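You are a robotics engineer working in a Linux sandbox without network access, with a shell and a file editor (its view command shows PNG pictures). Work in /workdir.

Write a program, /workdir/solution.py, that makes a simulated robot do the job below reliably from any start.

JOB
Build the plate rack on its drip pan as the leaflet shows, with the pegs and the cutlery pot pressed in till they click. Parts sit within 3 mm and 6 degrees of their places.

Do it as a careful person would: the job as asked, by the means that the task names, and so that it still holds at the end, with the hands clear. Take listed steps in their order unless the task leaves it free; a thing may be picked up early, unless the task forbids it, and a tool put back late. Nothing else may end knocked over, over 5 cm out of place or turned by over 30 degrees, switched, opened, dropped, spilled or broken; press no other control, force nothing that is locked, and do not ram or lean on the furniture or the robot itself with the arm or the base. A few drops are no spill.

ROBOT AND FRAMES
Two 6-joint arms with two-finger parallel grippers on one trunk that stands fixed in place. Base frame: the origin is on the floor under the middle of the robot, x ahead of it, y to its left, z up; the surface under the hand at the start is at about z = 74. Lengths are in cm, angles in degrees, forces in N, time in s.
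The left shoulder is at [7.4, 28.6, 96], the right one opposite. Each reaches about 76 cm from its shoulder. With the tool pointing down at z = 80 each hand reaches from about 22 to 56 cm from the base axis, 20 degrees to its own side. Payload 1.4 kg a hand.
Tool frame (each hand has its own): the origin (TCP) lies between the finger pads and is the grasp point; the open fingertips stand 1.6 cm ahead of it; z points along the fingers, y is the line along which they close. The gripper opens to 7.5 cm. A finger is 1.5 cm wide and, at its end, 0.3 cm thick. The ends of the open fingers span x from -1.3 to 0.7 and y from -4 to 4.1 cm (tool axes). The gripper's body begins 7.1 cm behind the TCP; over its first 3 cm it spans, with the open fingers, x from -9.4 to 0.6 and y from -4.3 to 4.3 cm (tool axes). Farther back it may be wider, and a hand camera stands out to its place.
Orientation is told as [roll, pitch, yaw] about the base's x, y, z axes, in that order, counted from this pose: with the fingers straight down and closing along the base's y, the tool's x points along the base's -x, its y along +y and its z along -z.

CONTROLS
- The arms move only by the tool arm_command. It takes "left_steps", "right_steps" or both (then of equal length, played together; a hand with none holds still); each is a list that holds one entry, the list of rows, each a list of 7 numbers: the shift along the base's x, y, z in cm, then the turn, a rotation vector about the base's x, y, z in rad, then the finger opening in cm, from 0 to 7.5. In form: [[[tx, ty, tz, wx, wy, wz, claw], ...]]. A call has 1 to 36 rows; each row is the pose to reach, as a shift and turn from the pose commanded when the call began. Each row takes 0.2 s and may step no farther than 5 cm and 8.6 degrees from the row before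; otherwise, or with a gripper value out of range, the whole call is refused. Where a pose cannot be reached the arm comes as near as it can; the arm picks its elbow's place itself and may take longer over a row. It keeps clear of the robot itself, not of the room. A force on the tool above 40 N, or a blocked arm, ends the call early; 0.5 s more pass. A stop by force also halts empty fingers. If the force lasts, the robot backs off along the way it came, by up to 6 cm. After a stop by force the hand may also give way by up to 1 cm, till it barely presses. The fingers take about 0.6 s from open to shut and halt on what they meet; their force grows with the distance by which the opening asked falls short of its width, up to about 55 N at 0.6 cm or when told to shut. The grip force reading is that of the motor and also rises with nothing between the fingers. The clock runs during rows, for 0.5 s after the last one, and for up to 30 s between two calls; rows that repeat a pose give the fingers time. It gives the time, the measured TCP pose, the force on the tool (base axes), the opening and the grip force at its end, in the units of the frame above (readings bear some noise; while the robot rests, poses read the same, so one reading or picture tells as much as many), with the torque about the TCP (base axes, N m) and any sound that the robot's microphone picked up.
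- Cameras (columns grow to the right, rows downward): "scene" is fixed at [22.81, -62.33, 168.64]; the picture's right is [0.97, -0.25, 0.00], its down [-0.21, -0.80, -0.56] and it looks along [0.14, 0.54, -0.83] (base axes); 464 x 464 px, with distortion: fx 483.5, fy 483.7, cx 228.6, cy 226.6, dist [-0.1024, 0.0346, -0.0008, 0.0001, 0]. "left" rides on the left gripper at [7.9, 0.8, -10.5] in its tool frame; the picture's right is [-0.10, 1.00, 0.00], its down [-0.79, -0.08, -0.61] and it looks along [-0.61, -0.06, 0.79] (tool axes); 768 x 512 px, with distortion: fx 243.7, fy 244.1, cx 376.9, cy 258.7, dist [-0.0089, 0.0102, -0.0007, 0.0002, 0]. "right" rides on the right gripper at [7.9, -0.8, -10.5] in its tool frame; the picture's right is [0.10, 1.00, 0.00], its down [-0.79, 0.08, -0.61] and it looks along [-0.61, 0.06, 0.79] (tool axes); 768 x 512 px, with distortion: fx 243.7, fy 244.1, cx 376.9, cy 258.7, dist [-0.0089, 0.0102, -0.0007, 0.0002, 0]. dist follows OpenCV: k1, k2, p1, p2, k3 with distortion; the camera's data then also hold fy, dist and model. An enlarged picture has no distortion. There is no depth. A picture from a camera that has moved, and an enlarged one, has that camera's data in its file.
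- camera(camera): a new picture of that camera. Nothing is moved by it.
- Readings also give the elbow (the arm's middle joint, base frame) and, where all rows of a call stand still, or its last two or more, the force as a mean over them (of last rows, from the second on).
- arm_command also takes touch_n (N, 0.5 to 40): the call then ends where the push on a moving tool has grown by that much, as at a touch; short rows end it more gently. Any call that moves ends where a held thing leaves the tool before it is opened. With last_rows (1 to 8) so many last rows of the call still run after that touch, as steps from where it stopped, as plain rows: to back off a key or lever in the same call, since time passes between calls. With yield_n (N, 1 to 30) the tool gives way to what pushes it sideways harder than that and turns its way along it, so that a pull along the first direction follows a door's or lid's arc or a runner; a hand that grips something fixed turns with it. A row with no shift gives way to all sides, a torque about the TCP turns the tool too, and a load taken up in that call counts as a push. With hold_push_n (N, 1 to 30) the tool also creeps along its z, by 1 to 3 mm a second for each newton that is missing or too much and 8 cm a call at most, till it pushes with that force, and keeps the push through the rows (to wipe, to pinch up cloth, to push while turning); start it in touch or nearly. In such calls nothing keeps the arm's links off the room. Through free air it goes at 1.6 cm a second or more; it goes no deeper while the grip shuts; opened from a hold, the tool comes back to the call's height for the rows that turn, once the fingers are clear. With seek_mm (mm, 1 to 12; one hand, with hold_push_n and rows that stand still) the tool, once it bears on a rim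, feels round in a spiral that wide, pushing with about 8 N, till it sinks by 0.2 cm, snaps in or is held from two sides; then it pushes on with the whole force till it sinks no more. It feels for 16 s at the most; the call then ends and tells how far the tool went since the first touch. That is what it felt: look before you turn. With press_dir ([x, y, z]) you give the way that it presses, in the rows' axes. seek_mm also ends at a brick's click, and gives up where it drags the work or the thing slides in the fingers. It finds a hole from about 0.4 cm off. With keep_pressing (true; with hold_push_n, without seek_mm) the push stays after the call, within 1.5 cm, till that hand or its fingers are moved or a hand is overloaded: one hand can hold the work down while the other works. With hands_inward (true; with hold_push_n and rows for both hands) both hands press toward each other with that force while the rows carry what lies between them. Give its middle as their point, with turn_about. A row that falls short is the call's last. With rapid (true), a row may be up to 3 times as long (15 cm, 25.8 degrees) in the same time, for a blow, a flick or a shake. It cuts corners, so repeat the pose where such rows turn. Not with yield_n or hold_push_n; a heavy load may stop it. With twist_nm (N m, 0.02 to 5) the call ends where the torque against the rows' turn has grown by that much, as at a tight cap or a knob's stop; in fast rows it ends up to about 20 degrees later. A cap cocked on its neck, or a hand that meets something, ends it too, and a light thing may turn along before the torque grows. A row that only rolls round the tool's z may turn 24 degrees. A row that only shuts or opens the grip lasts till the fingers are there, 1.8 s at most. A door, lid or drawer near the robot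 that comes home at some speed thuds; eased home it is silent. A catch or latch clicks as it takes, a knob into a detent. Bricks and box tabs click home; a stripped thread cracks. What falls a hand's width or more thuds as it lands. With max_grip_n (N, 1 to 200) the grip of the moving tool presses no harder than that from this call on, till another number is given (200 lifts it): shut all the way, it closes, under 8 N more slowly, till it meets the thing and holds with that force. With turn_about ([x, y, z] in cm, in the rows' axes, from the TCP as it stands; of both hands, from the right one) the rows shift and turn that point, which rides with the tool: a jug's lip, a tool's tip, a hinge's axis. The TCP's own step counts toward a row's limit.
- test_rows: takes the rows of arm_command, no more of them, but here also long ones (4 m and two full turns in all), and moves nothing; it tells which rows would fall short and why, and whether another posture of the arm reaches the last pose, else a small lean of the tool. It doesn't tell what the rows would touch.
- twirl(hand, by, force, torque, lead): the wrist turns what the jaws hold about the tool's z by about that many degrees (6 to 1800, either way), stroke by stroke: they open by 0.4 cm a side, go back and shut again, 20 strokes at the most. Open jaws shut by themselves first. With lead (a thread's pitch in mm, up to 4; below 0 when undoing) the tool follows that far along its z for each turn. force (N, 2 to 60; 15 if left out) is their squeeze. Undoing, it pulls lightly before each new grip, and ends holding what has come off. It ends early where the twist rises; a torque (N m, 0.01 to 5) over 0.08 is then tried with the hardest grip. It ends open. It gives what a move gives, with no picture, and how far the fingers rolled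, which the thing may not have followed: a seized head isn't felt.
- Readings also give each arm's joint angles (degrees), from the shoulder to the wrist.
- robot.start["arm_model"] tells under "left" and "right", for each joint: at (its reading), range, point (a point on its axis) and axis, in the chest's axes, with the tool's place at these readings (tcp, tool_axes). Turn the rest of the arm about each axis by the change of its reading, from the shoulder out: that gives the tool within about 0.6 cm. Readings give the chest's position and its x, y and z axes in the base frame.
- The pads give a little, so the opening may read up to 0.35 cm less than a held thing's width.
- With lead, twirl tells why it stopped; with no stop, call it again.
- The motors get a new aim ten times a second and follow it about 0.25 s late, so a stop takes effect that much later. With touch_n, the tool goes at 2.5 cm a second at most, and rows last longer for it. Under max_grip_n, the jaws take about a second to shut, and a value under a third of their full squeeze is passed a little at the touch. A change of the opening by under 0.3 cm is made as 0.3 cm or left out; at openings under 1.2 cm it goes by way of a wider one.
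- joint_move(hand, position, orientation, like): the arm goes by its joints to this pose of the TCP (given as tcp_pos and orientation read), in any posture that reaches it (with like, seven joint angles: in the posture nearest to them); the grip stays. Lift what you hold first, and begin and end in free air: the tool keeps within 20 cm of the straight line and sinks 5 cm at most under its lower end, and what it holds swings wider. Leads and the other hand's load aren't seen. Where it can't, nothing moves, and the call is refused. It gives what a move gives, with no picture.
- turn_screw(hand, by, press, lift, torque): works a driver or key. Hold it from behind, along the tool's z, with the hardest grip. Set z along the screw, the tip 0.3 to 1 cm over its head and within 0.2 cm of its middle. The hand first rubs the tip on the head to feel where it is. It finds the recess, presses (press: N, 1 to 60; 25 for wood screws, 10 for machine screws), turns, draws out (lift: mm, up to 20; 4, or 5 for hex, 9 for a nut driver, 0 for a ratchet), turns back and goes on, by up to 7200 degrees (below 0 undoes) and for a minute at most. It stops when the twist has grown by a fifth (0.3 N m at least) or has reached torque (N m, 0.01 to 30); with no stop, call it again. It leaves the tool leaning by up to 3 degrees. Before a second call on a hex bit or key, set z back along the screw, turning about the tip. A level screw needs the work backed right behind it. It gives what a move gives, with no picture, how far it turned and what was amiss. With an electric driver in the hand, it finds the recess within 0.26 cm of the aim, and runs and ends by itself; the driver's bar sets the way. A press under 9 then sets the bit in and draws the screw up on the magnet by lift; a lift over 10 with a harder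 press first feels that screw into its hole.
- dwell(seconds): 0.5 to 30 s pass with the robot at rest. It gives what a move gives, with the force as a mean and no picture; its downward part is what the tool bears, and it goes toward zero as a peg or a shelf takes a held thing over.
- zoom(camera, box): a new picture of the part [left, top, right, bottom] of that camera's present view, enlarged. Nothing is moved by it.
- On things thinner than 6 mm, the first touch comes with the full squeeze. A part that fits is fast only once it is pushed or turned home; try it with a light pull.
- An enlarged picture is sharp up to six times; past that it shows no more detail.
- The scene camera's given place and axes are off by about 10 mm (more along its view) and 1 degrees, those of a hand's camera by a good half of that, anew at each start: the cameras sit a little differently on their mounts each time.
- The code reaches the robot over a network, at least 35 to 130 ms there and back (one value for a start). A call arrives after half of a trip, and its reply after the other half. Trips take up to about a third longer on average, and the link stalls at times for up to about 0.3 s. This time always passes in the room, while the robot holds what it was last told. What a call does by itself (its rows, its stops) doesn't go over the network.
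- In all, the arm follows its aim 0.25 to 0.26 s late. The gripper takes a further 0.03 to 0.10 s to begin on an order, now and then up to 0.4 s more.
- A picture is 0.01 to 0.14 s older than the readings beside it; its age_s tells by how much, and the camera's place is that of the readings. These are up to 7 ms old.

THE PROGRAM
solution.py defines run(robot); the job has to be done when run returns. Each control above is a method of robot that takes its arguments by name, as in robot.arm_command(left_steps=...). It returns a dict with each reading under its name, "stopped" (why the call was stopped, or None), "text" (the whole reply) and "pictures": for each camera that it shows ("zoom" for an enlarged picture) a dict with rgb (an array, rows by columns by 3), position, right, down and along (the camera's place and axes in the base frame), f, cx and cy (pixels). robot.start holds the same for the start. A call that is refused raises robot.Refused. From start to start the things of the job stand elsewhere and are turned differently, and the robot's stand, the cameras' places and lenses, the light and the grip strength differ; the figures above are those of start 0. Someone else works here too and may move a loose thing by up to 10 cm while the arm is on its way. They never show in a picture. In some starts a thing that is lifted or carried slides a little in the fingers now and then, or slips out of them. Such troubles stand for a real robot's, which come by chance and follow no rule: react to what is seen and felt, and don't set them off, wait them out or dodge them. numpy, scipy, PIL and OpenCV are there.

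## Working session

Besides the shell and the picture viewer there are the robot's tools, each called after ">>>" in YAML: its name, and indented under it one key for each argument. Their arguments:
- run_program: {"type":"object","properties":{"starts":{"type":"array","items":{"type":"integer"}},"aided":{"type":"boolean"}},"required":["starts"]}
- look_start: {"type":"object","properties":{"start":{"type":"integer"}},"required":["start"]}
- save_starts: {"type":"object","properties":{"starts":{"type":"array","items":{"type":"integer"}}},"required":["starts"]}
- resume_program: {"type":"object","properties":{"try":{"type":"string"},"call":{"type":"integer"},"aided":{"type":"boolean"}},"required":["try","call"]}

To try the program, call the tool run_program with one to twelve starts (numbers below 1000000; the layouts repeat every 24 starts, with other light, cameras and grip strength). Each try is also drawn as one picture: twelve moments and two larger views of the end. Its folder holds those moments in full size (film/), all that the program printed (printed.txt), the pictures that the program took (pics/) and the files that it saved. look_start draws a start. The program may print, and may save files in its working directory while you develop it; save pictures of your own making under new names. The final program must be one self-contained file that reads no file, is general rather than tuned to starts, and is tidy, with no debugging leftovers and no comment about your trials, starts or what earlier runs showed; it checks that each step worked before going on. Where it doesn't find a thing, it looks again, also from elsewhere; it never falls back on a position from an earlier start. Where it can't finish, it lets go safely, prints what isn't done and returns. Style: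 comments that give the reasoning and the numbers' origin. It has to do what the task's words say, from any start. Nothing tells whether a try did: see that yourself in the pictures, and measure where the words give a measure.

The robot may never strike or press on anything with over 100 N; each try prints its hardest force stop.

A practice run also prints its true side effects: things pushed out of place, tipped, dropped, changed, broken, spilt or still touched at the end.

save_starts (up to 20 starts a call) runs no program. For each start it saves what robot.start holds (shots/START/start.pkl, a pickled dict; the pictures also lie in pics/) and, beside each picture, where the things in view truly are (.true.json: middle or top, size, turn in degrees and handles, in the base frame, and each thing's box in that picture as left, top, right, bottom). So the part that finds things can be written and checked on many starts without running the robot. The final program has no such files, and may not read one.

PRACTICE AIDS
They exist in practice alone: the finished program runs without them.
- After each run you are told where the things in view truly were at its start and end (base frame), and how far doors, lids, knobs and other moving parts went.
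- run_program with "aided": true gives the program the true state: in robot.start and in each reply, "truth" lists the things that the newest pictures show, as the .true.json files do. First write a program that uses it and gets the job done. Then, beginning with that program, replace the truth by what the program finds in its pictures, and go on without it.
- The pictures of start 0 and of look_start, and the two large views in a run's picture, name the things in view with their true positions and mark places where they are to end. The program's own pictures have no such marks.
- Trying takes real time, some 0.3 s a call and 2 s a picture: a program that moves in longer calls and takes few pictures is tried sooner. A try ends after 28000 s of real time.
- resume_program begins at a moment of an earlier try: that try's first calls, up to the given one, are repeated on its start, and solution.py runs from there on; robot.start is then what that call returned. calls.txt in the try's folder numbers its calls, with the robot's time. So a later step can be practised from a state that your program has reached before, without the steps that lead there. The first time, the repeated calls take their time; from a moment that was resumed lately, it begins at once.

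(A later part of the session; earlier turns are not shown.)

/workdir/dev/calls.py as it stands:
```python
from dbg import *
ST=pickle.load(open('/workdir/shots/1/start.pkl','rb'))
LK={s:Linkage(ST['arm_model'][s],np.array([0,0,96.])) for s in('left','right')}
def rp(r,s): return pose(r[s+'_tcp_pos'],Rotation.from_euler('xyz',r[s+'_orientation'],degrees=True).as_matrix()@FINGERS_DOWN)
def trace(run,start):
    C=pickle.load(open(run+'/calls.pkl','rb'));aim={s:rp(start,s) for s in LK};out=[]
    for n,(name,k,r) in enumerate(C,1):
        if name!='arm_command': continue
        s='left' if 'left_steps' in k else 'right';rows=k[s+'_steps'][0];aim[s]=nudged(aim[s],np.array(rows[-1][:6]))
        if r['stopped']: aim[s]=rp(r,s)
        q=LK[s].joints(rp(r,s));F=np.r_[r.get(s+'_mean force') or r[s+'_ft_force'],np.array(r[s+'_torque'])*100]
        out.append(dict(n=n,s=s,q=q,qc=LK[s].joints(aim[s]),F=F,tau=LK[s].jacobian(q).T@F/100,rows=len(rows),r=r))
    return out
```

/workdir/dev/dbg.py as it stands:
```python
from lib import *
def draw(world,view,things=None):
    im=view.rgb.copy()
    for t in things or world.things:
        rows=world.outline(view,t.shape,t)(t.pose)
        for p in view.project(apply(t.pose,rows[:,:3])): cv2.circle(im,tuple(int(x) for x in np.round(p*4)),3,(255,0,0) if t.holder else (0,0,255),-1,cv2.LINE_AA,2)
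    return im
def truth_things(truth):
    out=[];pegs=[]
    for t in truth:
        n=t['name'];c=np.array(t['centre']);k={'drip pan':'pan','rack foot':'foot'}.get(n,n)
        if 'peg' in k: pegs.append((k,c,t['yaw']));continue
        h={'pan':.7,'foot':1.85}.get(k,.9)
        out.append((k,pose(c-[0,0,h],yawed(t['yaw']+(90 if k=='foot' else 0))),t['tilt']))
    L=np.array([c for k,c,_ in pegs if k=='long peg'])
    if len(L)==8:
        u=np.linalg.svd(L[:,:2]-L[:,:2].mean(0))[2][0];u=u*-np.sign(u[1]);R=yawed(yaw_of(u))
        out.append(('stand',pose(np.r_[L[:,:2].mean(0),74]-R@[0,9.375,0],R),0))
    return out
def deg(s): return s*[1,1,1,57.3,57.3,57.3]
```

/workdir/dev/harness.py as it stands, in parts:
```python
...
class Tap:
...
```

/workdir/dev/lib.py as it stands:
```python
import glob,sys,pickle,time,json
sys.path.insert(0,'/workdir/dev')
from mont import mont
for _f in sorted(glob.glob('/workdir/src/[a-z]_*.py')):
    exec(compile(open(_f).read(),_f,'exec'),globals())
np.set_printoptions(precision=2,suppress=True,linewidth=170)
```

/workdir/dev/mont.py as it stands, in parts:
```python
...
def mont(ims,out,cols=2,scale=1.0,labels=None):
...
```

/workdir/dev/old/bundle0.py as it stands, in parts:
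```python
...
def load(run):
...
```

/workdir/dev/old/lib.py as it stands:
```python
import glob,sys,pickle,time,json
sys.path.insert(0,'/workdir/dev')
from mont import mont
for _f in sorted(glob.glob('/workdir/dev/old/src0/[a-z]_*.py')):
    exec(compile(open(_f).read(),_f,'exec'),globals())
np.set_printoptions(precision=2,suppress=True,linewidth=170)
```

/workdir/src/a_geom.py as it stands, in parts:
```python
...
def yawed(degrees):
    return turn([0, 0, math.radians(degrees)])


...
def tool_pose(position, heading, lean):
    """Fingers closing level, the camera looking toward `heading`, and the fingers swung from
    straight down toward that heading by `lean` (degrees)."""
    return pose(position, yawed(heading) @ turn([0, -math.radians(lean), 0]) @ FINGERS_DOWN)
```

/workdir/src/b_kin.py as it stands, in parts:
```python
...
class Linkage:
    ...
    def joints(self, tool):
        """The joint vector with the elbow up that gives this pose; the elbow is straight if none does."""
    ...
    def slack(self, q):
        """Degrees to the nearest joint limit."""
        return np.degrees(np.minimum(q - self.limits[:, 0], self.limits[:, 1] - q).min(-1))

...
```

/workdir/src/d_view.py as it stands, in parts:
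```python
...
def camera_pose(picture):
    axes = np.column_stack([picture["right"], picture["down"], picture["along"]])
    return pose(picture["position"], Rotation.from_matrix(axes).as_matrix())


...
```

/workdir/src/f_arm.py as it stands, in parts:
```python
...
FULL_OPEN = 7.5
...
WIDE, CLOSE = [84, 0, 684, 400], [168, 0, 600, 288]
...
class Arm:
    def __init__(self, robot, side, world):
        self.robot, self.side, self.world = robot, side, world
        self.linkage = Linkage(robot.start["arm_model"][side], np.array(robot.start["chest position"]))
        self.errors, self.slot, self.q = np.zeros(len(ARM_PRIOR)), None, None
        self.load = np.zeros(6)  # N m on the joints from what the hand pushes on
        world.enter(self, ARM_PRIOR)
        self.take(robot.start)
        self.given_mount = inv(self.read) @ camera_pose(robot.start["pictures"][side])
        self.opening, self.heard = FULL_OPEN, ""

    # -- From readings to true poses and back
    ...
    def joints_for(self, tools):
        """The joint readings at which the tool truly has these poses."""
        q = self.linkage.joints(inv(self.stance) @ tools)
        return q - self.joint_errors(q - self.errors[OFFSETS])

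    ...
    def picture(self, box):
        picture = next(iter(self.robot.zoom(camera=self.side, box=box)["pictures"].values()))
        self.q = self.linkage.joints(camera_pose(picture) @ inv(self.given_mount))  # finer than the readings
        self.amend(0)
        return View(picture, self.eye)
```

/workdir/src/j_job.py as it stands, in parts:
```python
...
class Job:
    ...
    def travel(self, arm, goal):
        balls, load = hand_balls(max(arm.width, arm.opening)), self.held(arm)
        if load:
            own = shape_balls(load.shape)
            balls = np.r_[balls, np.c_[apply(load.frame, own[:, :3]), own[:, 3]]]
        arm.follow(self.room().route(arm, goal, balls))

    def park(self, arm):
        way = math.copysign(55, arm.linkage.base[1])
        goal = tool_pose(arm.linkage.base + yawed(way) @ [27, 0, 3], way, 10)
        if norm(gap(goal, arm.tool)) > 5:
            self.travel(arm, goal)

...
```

```bash
cd /workdir && python - <<'E'
import sys;sys.path.insert(0,'/workdir/dev')
from calls import *
C=pickle.load(open('/workdir/runs/012_start1/calls.pkl','rb'))
for f in sorted(glob.glob('/workdir/runs/012_start1/look/*.pkl'))[:45]:
    n=int(f[-8:-4]);S=pickle.load(open(f,'rb'));s=S['side'];a=[m for m in S['pre'].members[:2] if m.side==s][0];b=[m for m in S['post'].members[:2] if m.side==s][0]
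    if C[n-2][0]!='arm_command': continue
    r=C[n-2][2];T=camera_pose(S['pic'])@inv(a.given_mount)
    print(n,s[0],'rows',len(C[n-2][1][s+'_steps'][0]),'drift',deg(gap(T,rp(r,s))),'age',S['pic'].get('age_s'),'wob',np.degrees(b.errors[WOBBLE]))
E
```

```text
2 l rows 15 drift [-0.07 -0.01 -0.05 -0.01 -0.04  0.1 ] age 0.035 wob [ 0.07  0.02  0.02 -0.    0.01  0.08]
7 l rows 4 drift [-0.09  0.08  0.01 -0.04  0.04  0.03] age 0.052 wob [ 0.02  0.05 -0.   -0.08  0.03  0.07]
13 l rows 4 drift [-0.05  0.03 -0.05 -0.04 -0.    0.08] age 0.032 wob [0.02 0.05 0.02 0.01 0.02 0.05]
15 l rows 12 drift [-0.05 -0.   -0.07  0.03  0.07  0.08] age 0.047 wob [-0.06  0.02 -0.05  0.03  0.01  0.07]
17 l rows 3 drift [-0.05  0.02 -0.03 -0.05 -0.    0.05] age 0.034 wob [-0.17 -0.04 -0.08  0.    0.1   0.17]
21 l rows 5 drift [-0.05  0.01 -0.05 -0.03  0.02  0.09] age 0.028 wob [ 0.03 -0.05 -0.07  0.01  0.13  0.04]
24 l rows 5 drift [-0.04  0.03 -0.02  0.    0.01  0.09] age 0.047 wob [-0.03 -0.02 -0.06  0.01  0.05  0.06]
26 l rows 5 drift [-0.05  0.02 -0.05 -0.01  0.01  0.13] age 0.026 wob [ 0.02 -0.02 -0.07 -0.    0.05  0.03]
34 l rows 5 drift [-0.03  0.02 -0.04 -0.05  0.04  0.03] age 0.042 wob [-0.03 -0.13 -0.07  0.06  0.07  0.09]
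36 l rows 4 drift [-0.03  0.05 -0.04  0.    0.04  0.11] age 0.043 wob [-0.08 -0.04 -0.06  0.05  0.07  0.03]
38 l rows 4 drift [-0.05  0.03 -0.05 -0.06  0.04  0.08] age 0.045 wob [ 0.08 -0.09 -0.07  0.09  0.01  0.03]
40 l rows 5 drift [ 0.02  0.02 -0.02 -0.03  0.06  0.02] age 0.037 wob [ 0.11 -0.06 -0.03 -0.    0.01  0.  ]
42 l rows 4 drift [-0.03  0.02 -0.08 -0.01  0.01  0.14] age 0.028 wob [ 0.09 -0.09 -0.07 -0.06 -0.05 -0.04]
44 l rows 4 drift [-0.05  0.06 -0.02  0.01  0.05  0.1 ] age 0.026 wob [-0.01 -0.05 -0.09 -0.2  -0.03 -0.08]
46 l rows 4 drift [-0.06  0.01 -0.06 -0.02 -0.03  0.08] age 0.03 wob [ 0.1  -0.33 -0.21 -0.25 -0.04 -0.11]
48 l rows 4 drift [-0.05  0.   -0.05 -0.05  0.    0.06] age 0.041 wob [ 0.16 -0.55 -0.2  -0.19 -0.04 -0.09]
50 l rows 4 drift [-0.04  0.03 -0.05 -0.03 -0.01  0.1 ] age 0.029 wob [ 0.13 -0.57 -0.16 -0.16 -0.04 -0.11]
52 l rows 4 drift [-0.03  0.02 -0.03 -0.04  0.05  0.03] age 0.027 wob [ 0.03 -0.53 -0.11 -0.14 -0.08 -0.15]
54 l rows 4 drift [-0.06  0.03 -0.04 -0.02  0.01  0.08] age 0.051 wob [ 0.03 -0.44 -0.09 -0.12 -0.1  -0.18]
56 l rows 12 drift [ 0.    0.05 -0.04  0.01  0.02  0.12] age 0.039 wob [ 0.07 -0.16  0.01 -0.02 -0.   -0.05]
59 l rows 4 drift [-0.04  0.04 -0.05 -0.02  0.01  0.12] age 0.021 wob [-0.01 -0.03  0.01  0.05 -0.02  0.02]
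62 r rows 21 drift [-0.07  0.05  0.11 -0.05  0.07  0.08] age 0.039 wob [-0.05  0.01  0.03  0.03  0.04  0.06]
65 r rows 4 drift [-0.05  0.04  0.09 -0.04  0.03  0.05] age 0.047 wob [0.   0.04 0.03 0.01 0.04 0.07]
71 r rows 4 drift [-0.04  0.03  0.07 -0.03  0.06  0.11] age 0.035 wob [0.02 0.06 0.04 0.01 0.05 0.04]
73 r rows 12 drift [-0.16  0.13  0.06 -0.11  0.03  0.09] age 0.024 wob [ 0.06  0.04  0.04  0.06 -0.08 -0.02]
75 r rows 3 drift [-0.17  0.11  0.09 -0.12  0.01 -0.  ] age 0.024 wob [ 0.13  0.06  0.04  0.07 -0.14 -0.  ]
79 r rows 5 drift [-0.16  0.07  0.09 -0.13  0.06  0.07] age 0.047 wob [ 0.16  0.08  0.05  0.06 -0.1   0.02]
83 r rows 5 drift [-0.15  0.06  0.09 -0.11  0.08  0.1 ] age 0.053 wob [ 0.1   0.05  0.03  0.04 -0.14  0.03]
86 r rows 5 drift [-0.18  0.07  0.06 -0.13  0.03  0.07] age 0.023 wob [ 0.13  0.03  0.02  0.06 -0.1   0.02]
94 r rows 5 drift [-0.15  0.06  0.08 -0.1   0.08  0.07] age 0.032 wob [ 0.02 -0.01  0.    0.06 -0.14  0.03]
96 r rows 5 drift [-0.17  0.09  0.07 -0.12  0.1   0.08] age 0.027 wob [ 0.17 -0.13 -0.07  0.06  0.3   0.06]
98 r rows 4 drift [-0.17  0.11  0.1  -0.09  0.08  0.02] age 0.031 wob [ 0.11  0.02  0.03 -0.03 -0.03  0.05]
100 r rows 4 drift [-0.18  0.06  0.07 -0.11  0.02  0.02] age 0.022 wob [ 0.11 -0.07  0.04 -0.07 -0.06  0.06]
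102 r rows 4 drift [-0.18  0.05  0.07 -0.11  0.03  0.04] age 0.044 wob [-0.17 -0.31 -0.02  0.15 -0.33  0.05]
104 r rows 5 drift [-0.16  0.07  0.09 -0.12  0.03 -0.01] age 0.022 wob [-0.39 -0.23 -0.08  0.04 -0.68  0.05]
106 r rows 4 drift [-0.16  0.06  0.1  -0.13  0.06  0.03] age 0.047 wob [-0.24 -0.14 -0.04 -0.29 -0.29  0.05]
108 r rows 5 drift [-0.15  0.06  0.07 -0.15  0.05  0.05] age 0.049 wob [-0.13 -0.23 -0.03 -0.24 -0.12  0.08]
110 r rows 4 drift [-0.2   0.07  0.06 -0.16  0.02  0.01] age 0.03 wob [-0.18 -0.37 -0.07 -0.21 -0.02  0.12]
112 r rows 5 drift [-0.18  0.07  0.07 -0.09  0.06  0.02] age 0.042 wob [-0.17 -0.37 -0.09 -0.11 -0.06  0.13]
114 r rows 5 drift [-0.12  0.09  0.05 -0.08  0.02  0.06] age 0.054 wob [-0.17 -0.34 -0.04 -0.04 -0.07  0.17]
116 r rows 11 drift [-0.18  0.05  0.07 -0.08  0.06  0.04] age 0.054 wob [-0.15 -0.05 -0.05 -0.09 -0.11  0.04]
119 r rows 4 drift [-0.18  0.07  0.06 -0.05  0.    0.03] age 0.027 wob [-0.04 -0.01 -0.03 -0.04 -0.05  0.02]
```

```bash
cd /workdir && python - <<'E'
import sys;sys.path.insert(0,'/workdir/dev')
from calls import *
C0=pickle.load(open('/workdir/runs/010_start1/calls.pkl','rb'))[:262]
C=pickle.load(open('/workdir/runs/012_start1/calls.pkl','rb'))
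import os;os.makedirs('/workdir/tmp/j',exist_ok=True);pickle.dump(C0+C,open('/workdir/tmp/j/calls.pkl','wb'))
T=trace('/workdir/tmp/j',ST);prev=None
for t in T:
    n=t['n']-262
    if 14<=n<=34 or 72<=n<=94: print(n,t['rows'],'lag',np.degrees(t['qc']-t['q']),'dq',np.degrees(t['q']-prev['q']),'tau',t['tau'])
    prev=t
E
```

```text
14 12 lag [ 0.39 -0.69  0.72 -0.38 -0.55  0.39] dq [ 29.   -47.7   68.34 -21.84  -3.14   4.77] tau [ 0.64 -0.25 -1.24 -0.86  0.28  0.03]
16 3 lag [ 0.35 -0.15  0.39 -0.59 -0.62  0.51] dq [ 0.46  0.66  3.81 -4.85 -0.4   0.47] tau [ 0.04  0.17  0.35  0.23 -0.   -0.05]
18 5 lag [ 0.37  0.05  0.14 -0.57 -0.52 -0.  ] dq [ 0.03  0.43 -0.09 -0.22 -0.25  0.53] tau [ 0.35 -0.37 -0.03  0.16  0.16  0.06]
19 5 lag [ 0.03 -0.03  0.26 -0.33 -0.21 -0.03] dq [ 0.35  0.28 -0.37 -0.23 -0.2  -0.46] tau [ 0.   -0.49 -0.65 -0.27  0.02 -0.02]
20 5 lag [-0.07  0.07 -0.09  0.05  0.06 -0.58] dq [-0.26 -0.19  0.45 -0.13  0.04  0.54] tau [ 0.51 -0.04  0.26  0.23  0.23  0.09]
22 5 lag [-0.   -0.15  0.62 -0.85 -0.14 -0.48] dq [-0.38  0.4  -1.07  1.25  0.48 -0.57] tau [ 0.19 -0.62 -0.66 -0.22  0.08  0.04]
23 5 lag [-0.09 -0.31  0.5  -0.59 -0.07 -0.42] dq [ 0.16 -0.07  0.83 -1.16 -0.23  0.05] tau [0.03 0.34 0.72 0.39 0.05 0.03]
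25 5 lag [-0.1   0.01  0.   -0.1  -0.03 -0.53] dq [-0.04 -0.51  0.4  -0.28  0.11  0.13] tau [ 0.35 -0.25 -0.21 -0.03  0.16  0.02]
27 5 lag [ 0.05 -0.09  0.02 -0.12  0.04 -0.  ] dq [-0.24  0.46 -0.55  0.56  0.   -0.62] tau [ 0.2  -0.69 -1.11 -0.54  0.12  0.06]
28 5 lag [ 0.08  0.23  0.2  -0.55 -0.23 -0.15] dq [ 0.12 -0.42 -0.16  0.41  0.35  0.68] tau [-0.29 -0.17 -0.21 -0.07 -0.11 -0.04]
29 5 lag [-0.06 -0.09  0.42 -0.71 -0.15 -0.37] dq [ 0.18  0.64 -0.06 -0.27 -0.34  0.07] tau [ 0.04  0.23  0.63  0.42  0.02 -0.  ]
30 5 lag [ 0.09  0.04  0.18 -0.49 -0.23 -0.25] dq [-0.14  0.07  0.53 -0.71  0.08 -0.12] tau [-0.07 -0.41 -0.32 -0.06 -0.03 -0.01]
31 5 lag [ 0.03  0.02  0.32 -0.62 -0.2  -0.29] dq [ 0.05  0.22  0.13 -0.35 -0.03  0.04] tau [-0.02 -0.4  -0.28 -0.05 -0.02 -0.02]
32 5 lag [-0.04 -0.02  0.34 -0.6  -0.21 -0.28] dq [ 0.08  0.25  0.25 -0.5   0.01 -0.02] tau [-0.13 -1.27 -0.86 -0.06 -0.05  0.01]
33 5 lag [ 0.07  0.2   0.3  -0.66 -0.28 -0.18] dq [-0.12  0.    0.32 -0.43  0.06 -0.1 ] tau [ 0.01 -1.67 -1.03 -0.01 -0.   -0.05]
72 12 lag [-0.11  0.55 -0.46  0.44  0.37 -0.63] dq [ 29.64  27.34 -52.03  21.47   9.45 -13.87] tau [0.59 0.95 1.79 1.47 0.19 0.13]
74 3 lag [ 0.01 -0.04  0.51 -0.45  0.16 -0.39] dq [-0.28  2.26  0.04 -0.9   0.79 -0.58] tau [-0.09  1.19  2.02  1.57 -0.04  0.1 ]
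76 5 lag [ 0.09 -0.05 -0.21 -0.08 -0.22 -0.12] dq [-0.08 -0.24  0.79 -0.42  0.23 -0.08] tau [-0.09 -0.4  -1.13 -1.   -0.04  0.04]
77 5 lag [-0.1  -0.08  0.45 -0.56 -0.15 -0.21] dq [ 0.28  0.04 -1.38  0.88 -0.47  0.35] tau [0.38 0.67 1.22 1.   0.13 0.05]
78 5 lag [ 0.06  0.01  0.09 -0.55 -0.07 -0.25] dq [-0.32 -0.12  1.02 -0.5  -0.03 -0.05] tau [-0.44  0.29  0.11 -0.   -0.11 -0.01]
80 5 lag [ 0.1   0.2  -0.08 -0.35 -0.21  0.02] dq [ 0.01 -0.27 -0.07 -0.23  0.24 -0.36] tau [ 0.45 -0.17 -1.14 -1.1   0.09  0.04]
81 5 lag [ 0.06  0.11  0.29 -0.35 -0.17 -0.27] dq [ 0.1   0.3  -0.54  0.22 -0.2   0.57] tau [ 0.06 -0.3  -0.37 -0.24  0.04  0.04]
82 5 lag [-0.01  0.5  -0.46  0.1  -0.07 -0.18] dq [ 0.04 -0.47  1.13 -0.46 -0.06 -0.39] tau [ 0.21 -0.3  -0.2  -0.05  0.06  0.05]
84 5 lag [-0.06  0.14  0.27 -0.43 -0.16 -0.25] dq [ 0.03  1.06 -2.21  1.68  0.22  0.15] tau [ 0.3  -0.2   0.11  0.23  0.07  0.06]
85 5 lag [-0.06  0.07  0.47 -0.59 -0.1  -0.3 ] dq [-0.04 -0.29  0.55 -0.38 -0.17 -0.02] tau [-0.25  0.81  1.64  1.38 -0.03  0.04]
87 5 lag [-0.14  0.06  0.44 -0.57  0.05 -0.36] dq [ 0.03  0.19 -0.31  0.31 -0.13  0.01] tau [-0.11 -0.83 -0.46 -0.06 -0.02 -0.  ]
88 5 lag [-0.01 -0.    0.07 -0.15 -0.02 -0.25] dq [-0.13  0.13  0.72 -0.84  0.07 -0.11] tau [0.12 0.32 1.05 0.98 0.06 0.05]
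89 5 lag [-0.07  0.01  0.04  0.09  0.09 -0.31] dq [ 0.06  0.06  0.37 -0.65 -0.11  0.06] tau [0.04 0.23 0.53 0.46 0.02 0.04]
90 5 lag [-0.07  0.05  0.39 -0.31  0.09 -0.32] dq [ 0.01  0.03 -0.01 -0.02 -0.    0.01] tau [0.22 0.   0.48 0.52 0.07 0.03]
91 5 lag [-0.13  0.14  0.44 -0.43  0.16 -0.28] dq [ 0.05 -0.01  0.29 -0.29 -0.07 -0.04] tau [ 0.02 -1.05 -0.71 -0.23 -0.01  0.04]
92 5 lag [-0.03  0.13  0.62 -0.61  0.07 -0.28] dq [-0.1   0.09  0.15 -0.23  0.1   0.  ] tau [ 0.19 -2.04 -1.21 -0.27  0.08  0.02]
93 5 lag [-0.14  0.29  0.52 -0.56  0.16 -0.29] dq [ 0.11 -0.07  0.41 -0.46 -0.09  0.02] tau [-0.07 -2.99 -1.82 -0.42  0.06  0.07]
```

```bash
cd /workdir && ls shots/0 shots/0/pics && python - <<'E'
import sys;sys.path.insert(0,'/workdir/dev')
from dbg import *
ims=[]
for s in range(12):
    st=pickle.load(open(f'shots/{s}/start.pkl','rb'));ims.append(st['pictures']['scene']['rgb'])
mont(ims,'tmp/a.png',4,0.95,list(range(12)))
E
cat tmp/lay.py | head -30
```

```text
shots/0:
pics
start.pkl

shots/0/pics:
000_left.json
000_left.png
000_left.true.json
000_right.json
000_right.png
000_right.true.json
000_scene.json
000_scene.png
000_scene.true.json
import json,glob,pickle,sys
for s in map(int,sys.argv[1:]):
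    st=pickle.load(open(f'shots/{s}/start.pkl','rb'))
    seen={}
    for f in glob.glob(f'shots/{s}/pics/*.true.json'):
        for t in json.load(open(f))['things']:
            seen[(t['name'],tuple(t['centre']))]=t
    print('---',s,st['left_tcp_pos'],st['right_tcp_pos'],st['chest position'],st['pictures']['scene']['position'], st['left_orientation'], st['right_orientation'])
    pegs=[]
    for k,t in sorted(seen.items()):
        if 'peg' in t['name']: pegs.append((t['name'][0],t['centre'][:2],t['tilt'])); continue
        print('  ',t['name'],t['centre'],t['size'],t['yaw'],t['tilt'],t['foot_top_z'],{a:b for a,b in t.items() if a not in('name','centre','size','yaw','tilt','foot_top_z','box')})
    print('  ',len(pegs),pegs[0],pegs[-1])
```

View /workdir/tmp/a.png

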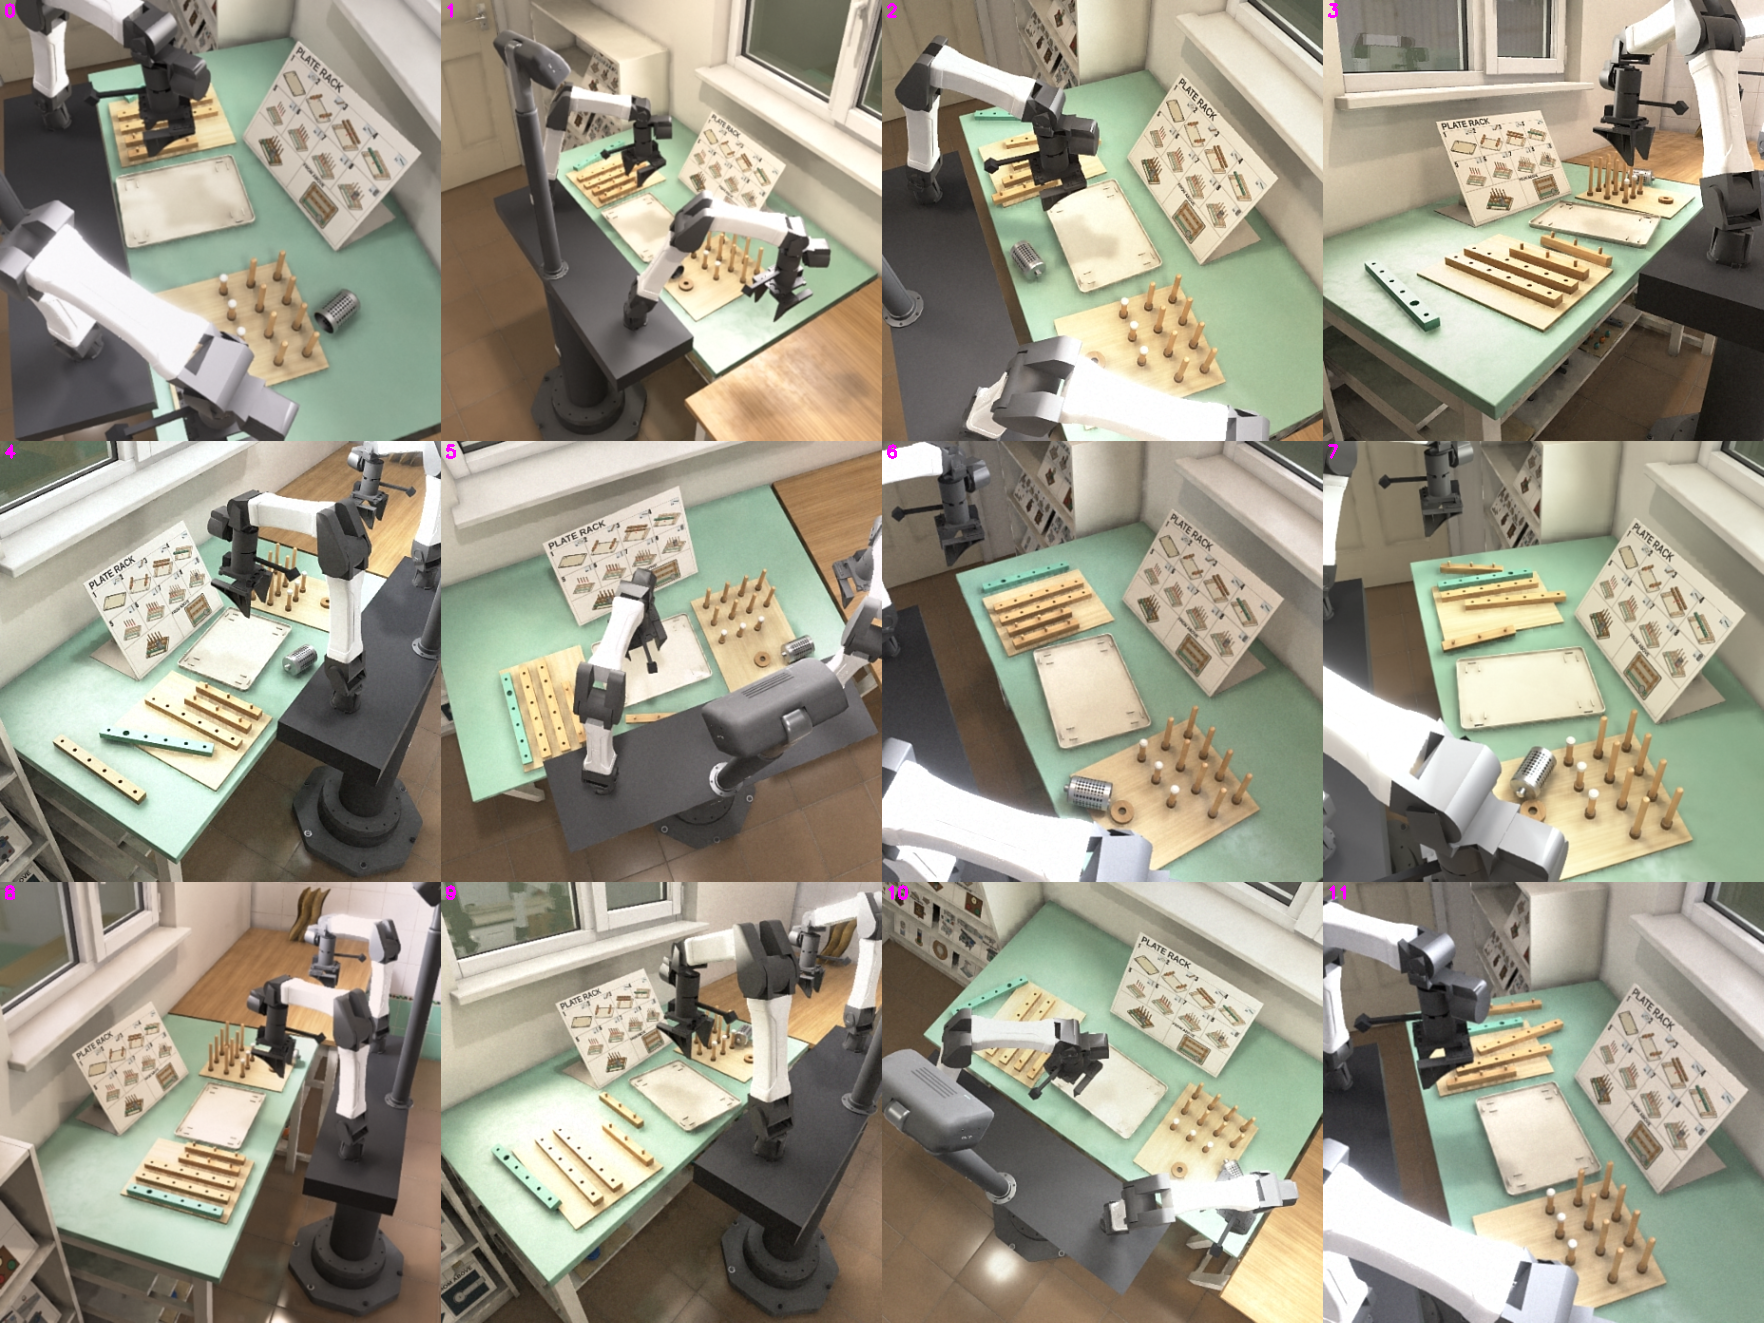

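```bash
cd /workdir && python - <<'E'
p='src/f_arm.py';s=open(p).read()
s=s.replace("""        self.given_mount = inv(self.read) @ camera_pose(robot.start["pictures"][side])
        self.opening, self.heard = FULL_OPEN, \"\"
""","""        self.given_mount, self.opening, self.heard = None, FULL_OPEN, \"\"
""")
s=s.replace("""        self.q = self.linkage.joints(camera_pose(picture) @ inv(self.given_mount))  # finer than the readings
""","""        if self.given_mount is None:
            self.given_mount = inv(self.read) @ camera_pose(picture)
        self.q = self.linkage.joints(camera_pose(picture) @ inv(self.given_mount))  # finer than the readings
""")
open(p,'w').write(s)
E
cat > solution.py <<'E'
import sys; sys.path.insert(0,'/workdir/dev')
from harness import *
def run(robot):
    robot=Tap(robot);job=Job(robot);out=[];seen={}
    try:
        for arm,other in (job.arms,job.arms[::-1]):
            sg=-np.sign(arm.linkage.base[1]);job.park(other)
            for st in [(a,27,100,12,0) for a in (55,35,5,-25,-50)]+[(a,35,101,25,h) for a,h in((-40,0),(-15,25),(15,-25),(40,20))]+[(45,30,93,20,-30),(15,22,95,0,0)]:
                a,r,z,l,h=st
                T=tool_pose([*(arm.linkage.base+yawed(sg*a)@[r,0,0])[:2],z],sg*(a+h),l)
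                if arm.linkage.slack(arm.joints_for(T))<3: print('skip',st);continue
                job.travel(arm,T);arm.picture(WIDE);pic=dict(robot.pic);pic['rgb']=cv2.imencode('.png',pic['rgb'])[1]
                for t in robot.truth: seen[t['name'],tuple(t['centre'])]=t
                out.append(dict(side=arm.side,st=st,pic=pic,reply=CALLS[-2][2]))
    except Exception: print(traceback.format_exc()[-500:])
    pickle.dump(dict(start={k:v for k,v in robot.start.items() if k!='pictures'},views=out,truth=list(seen.values())),open('survey.pkl','wb'))
E
cp solution.py dev/exp_survey.py
```

```text
(no output)
```

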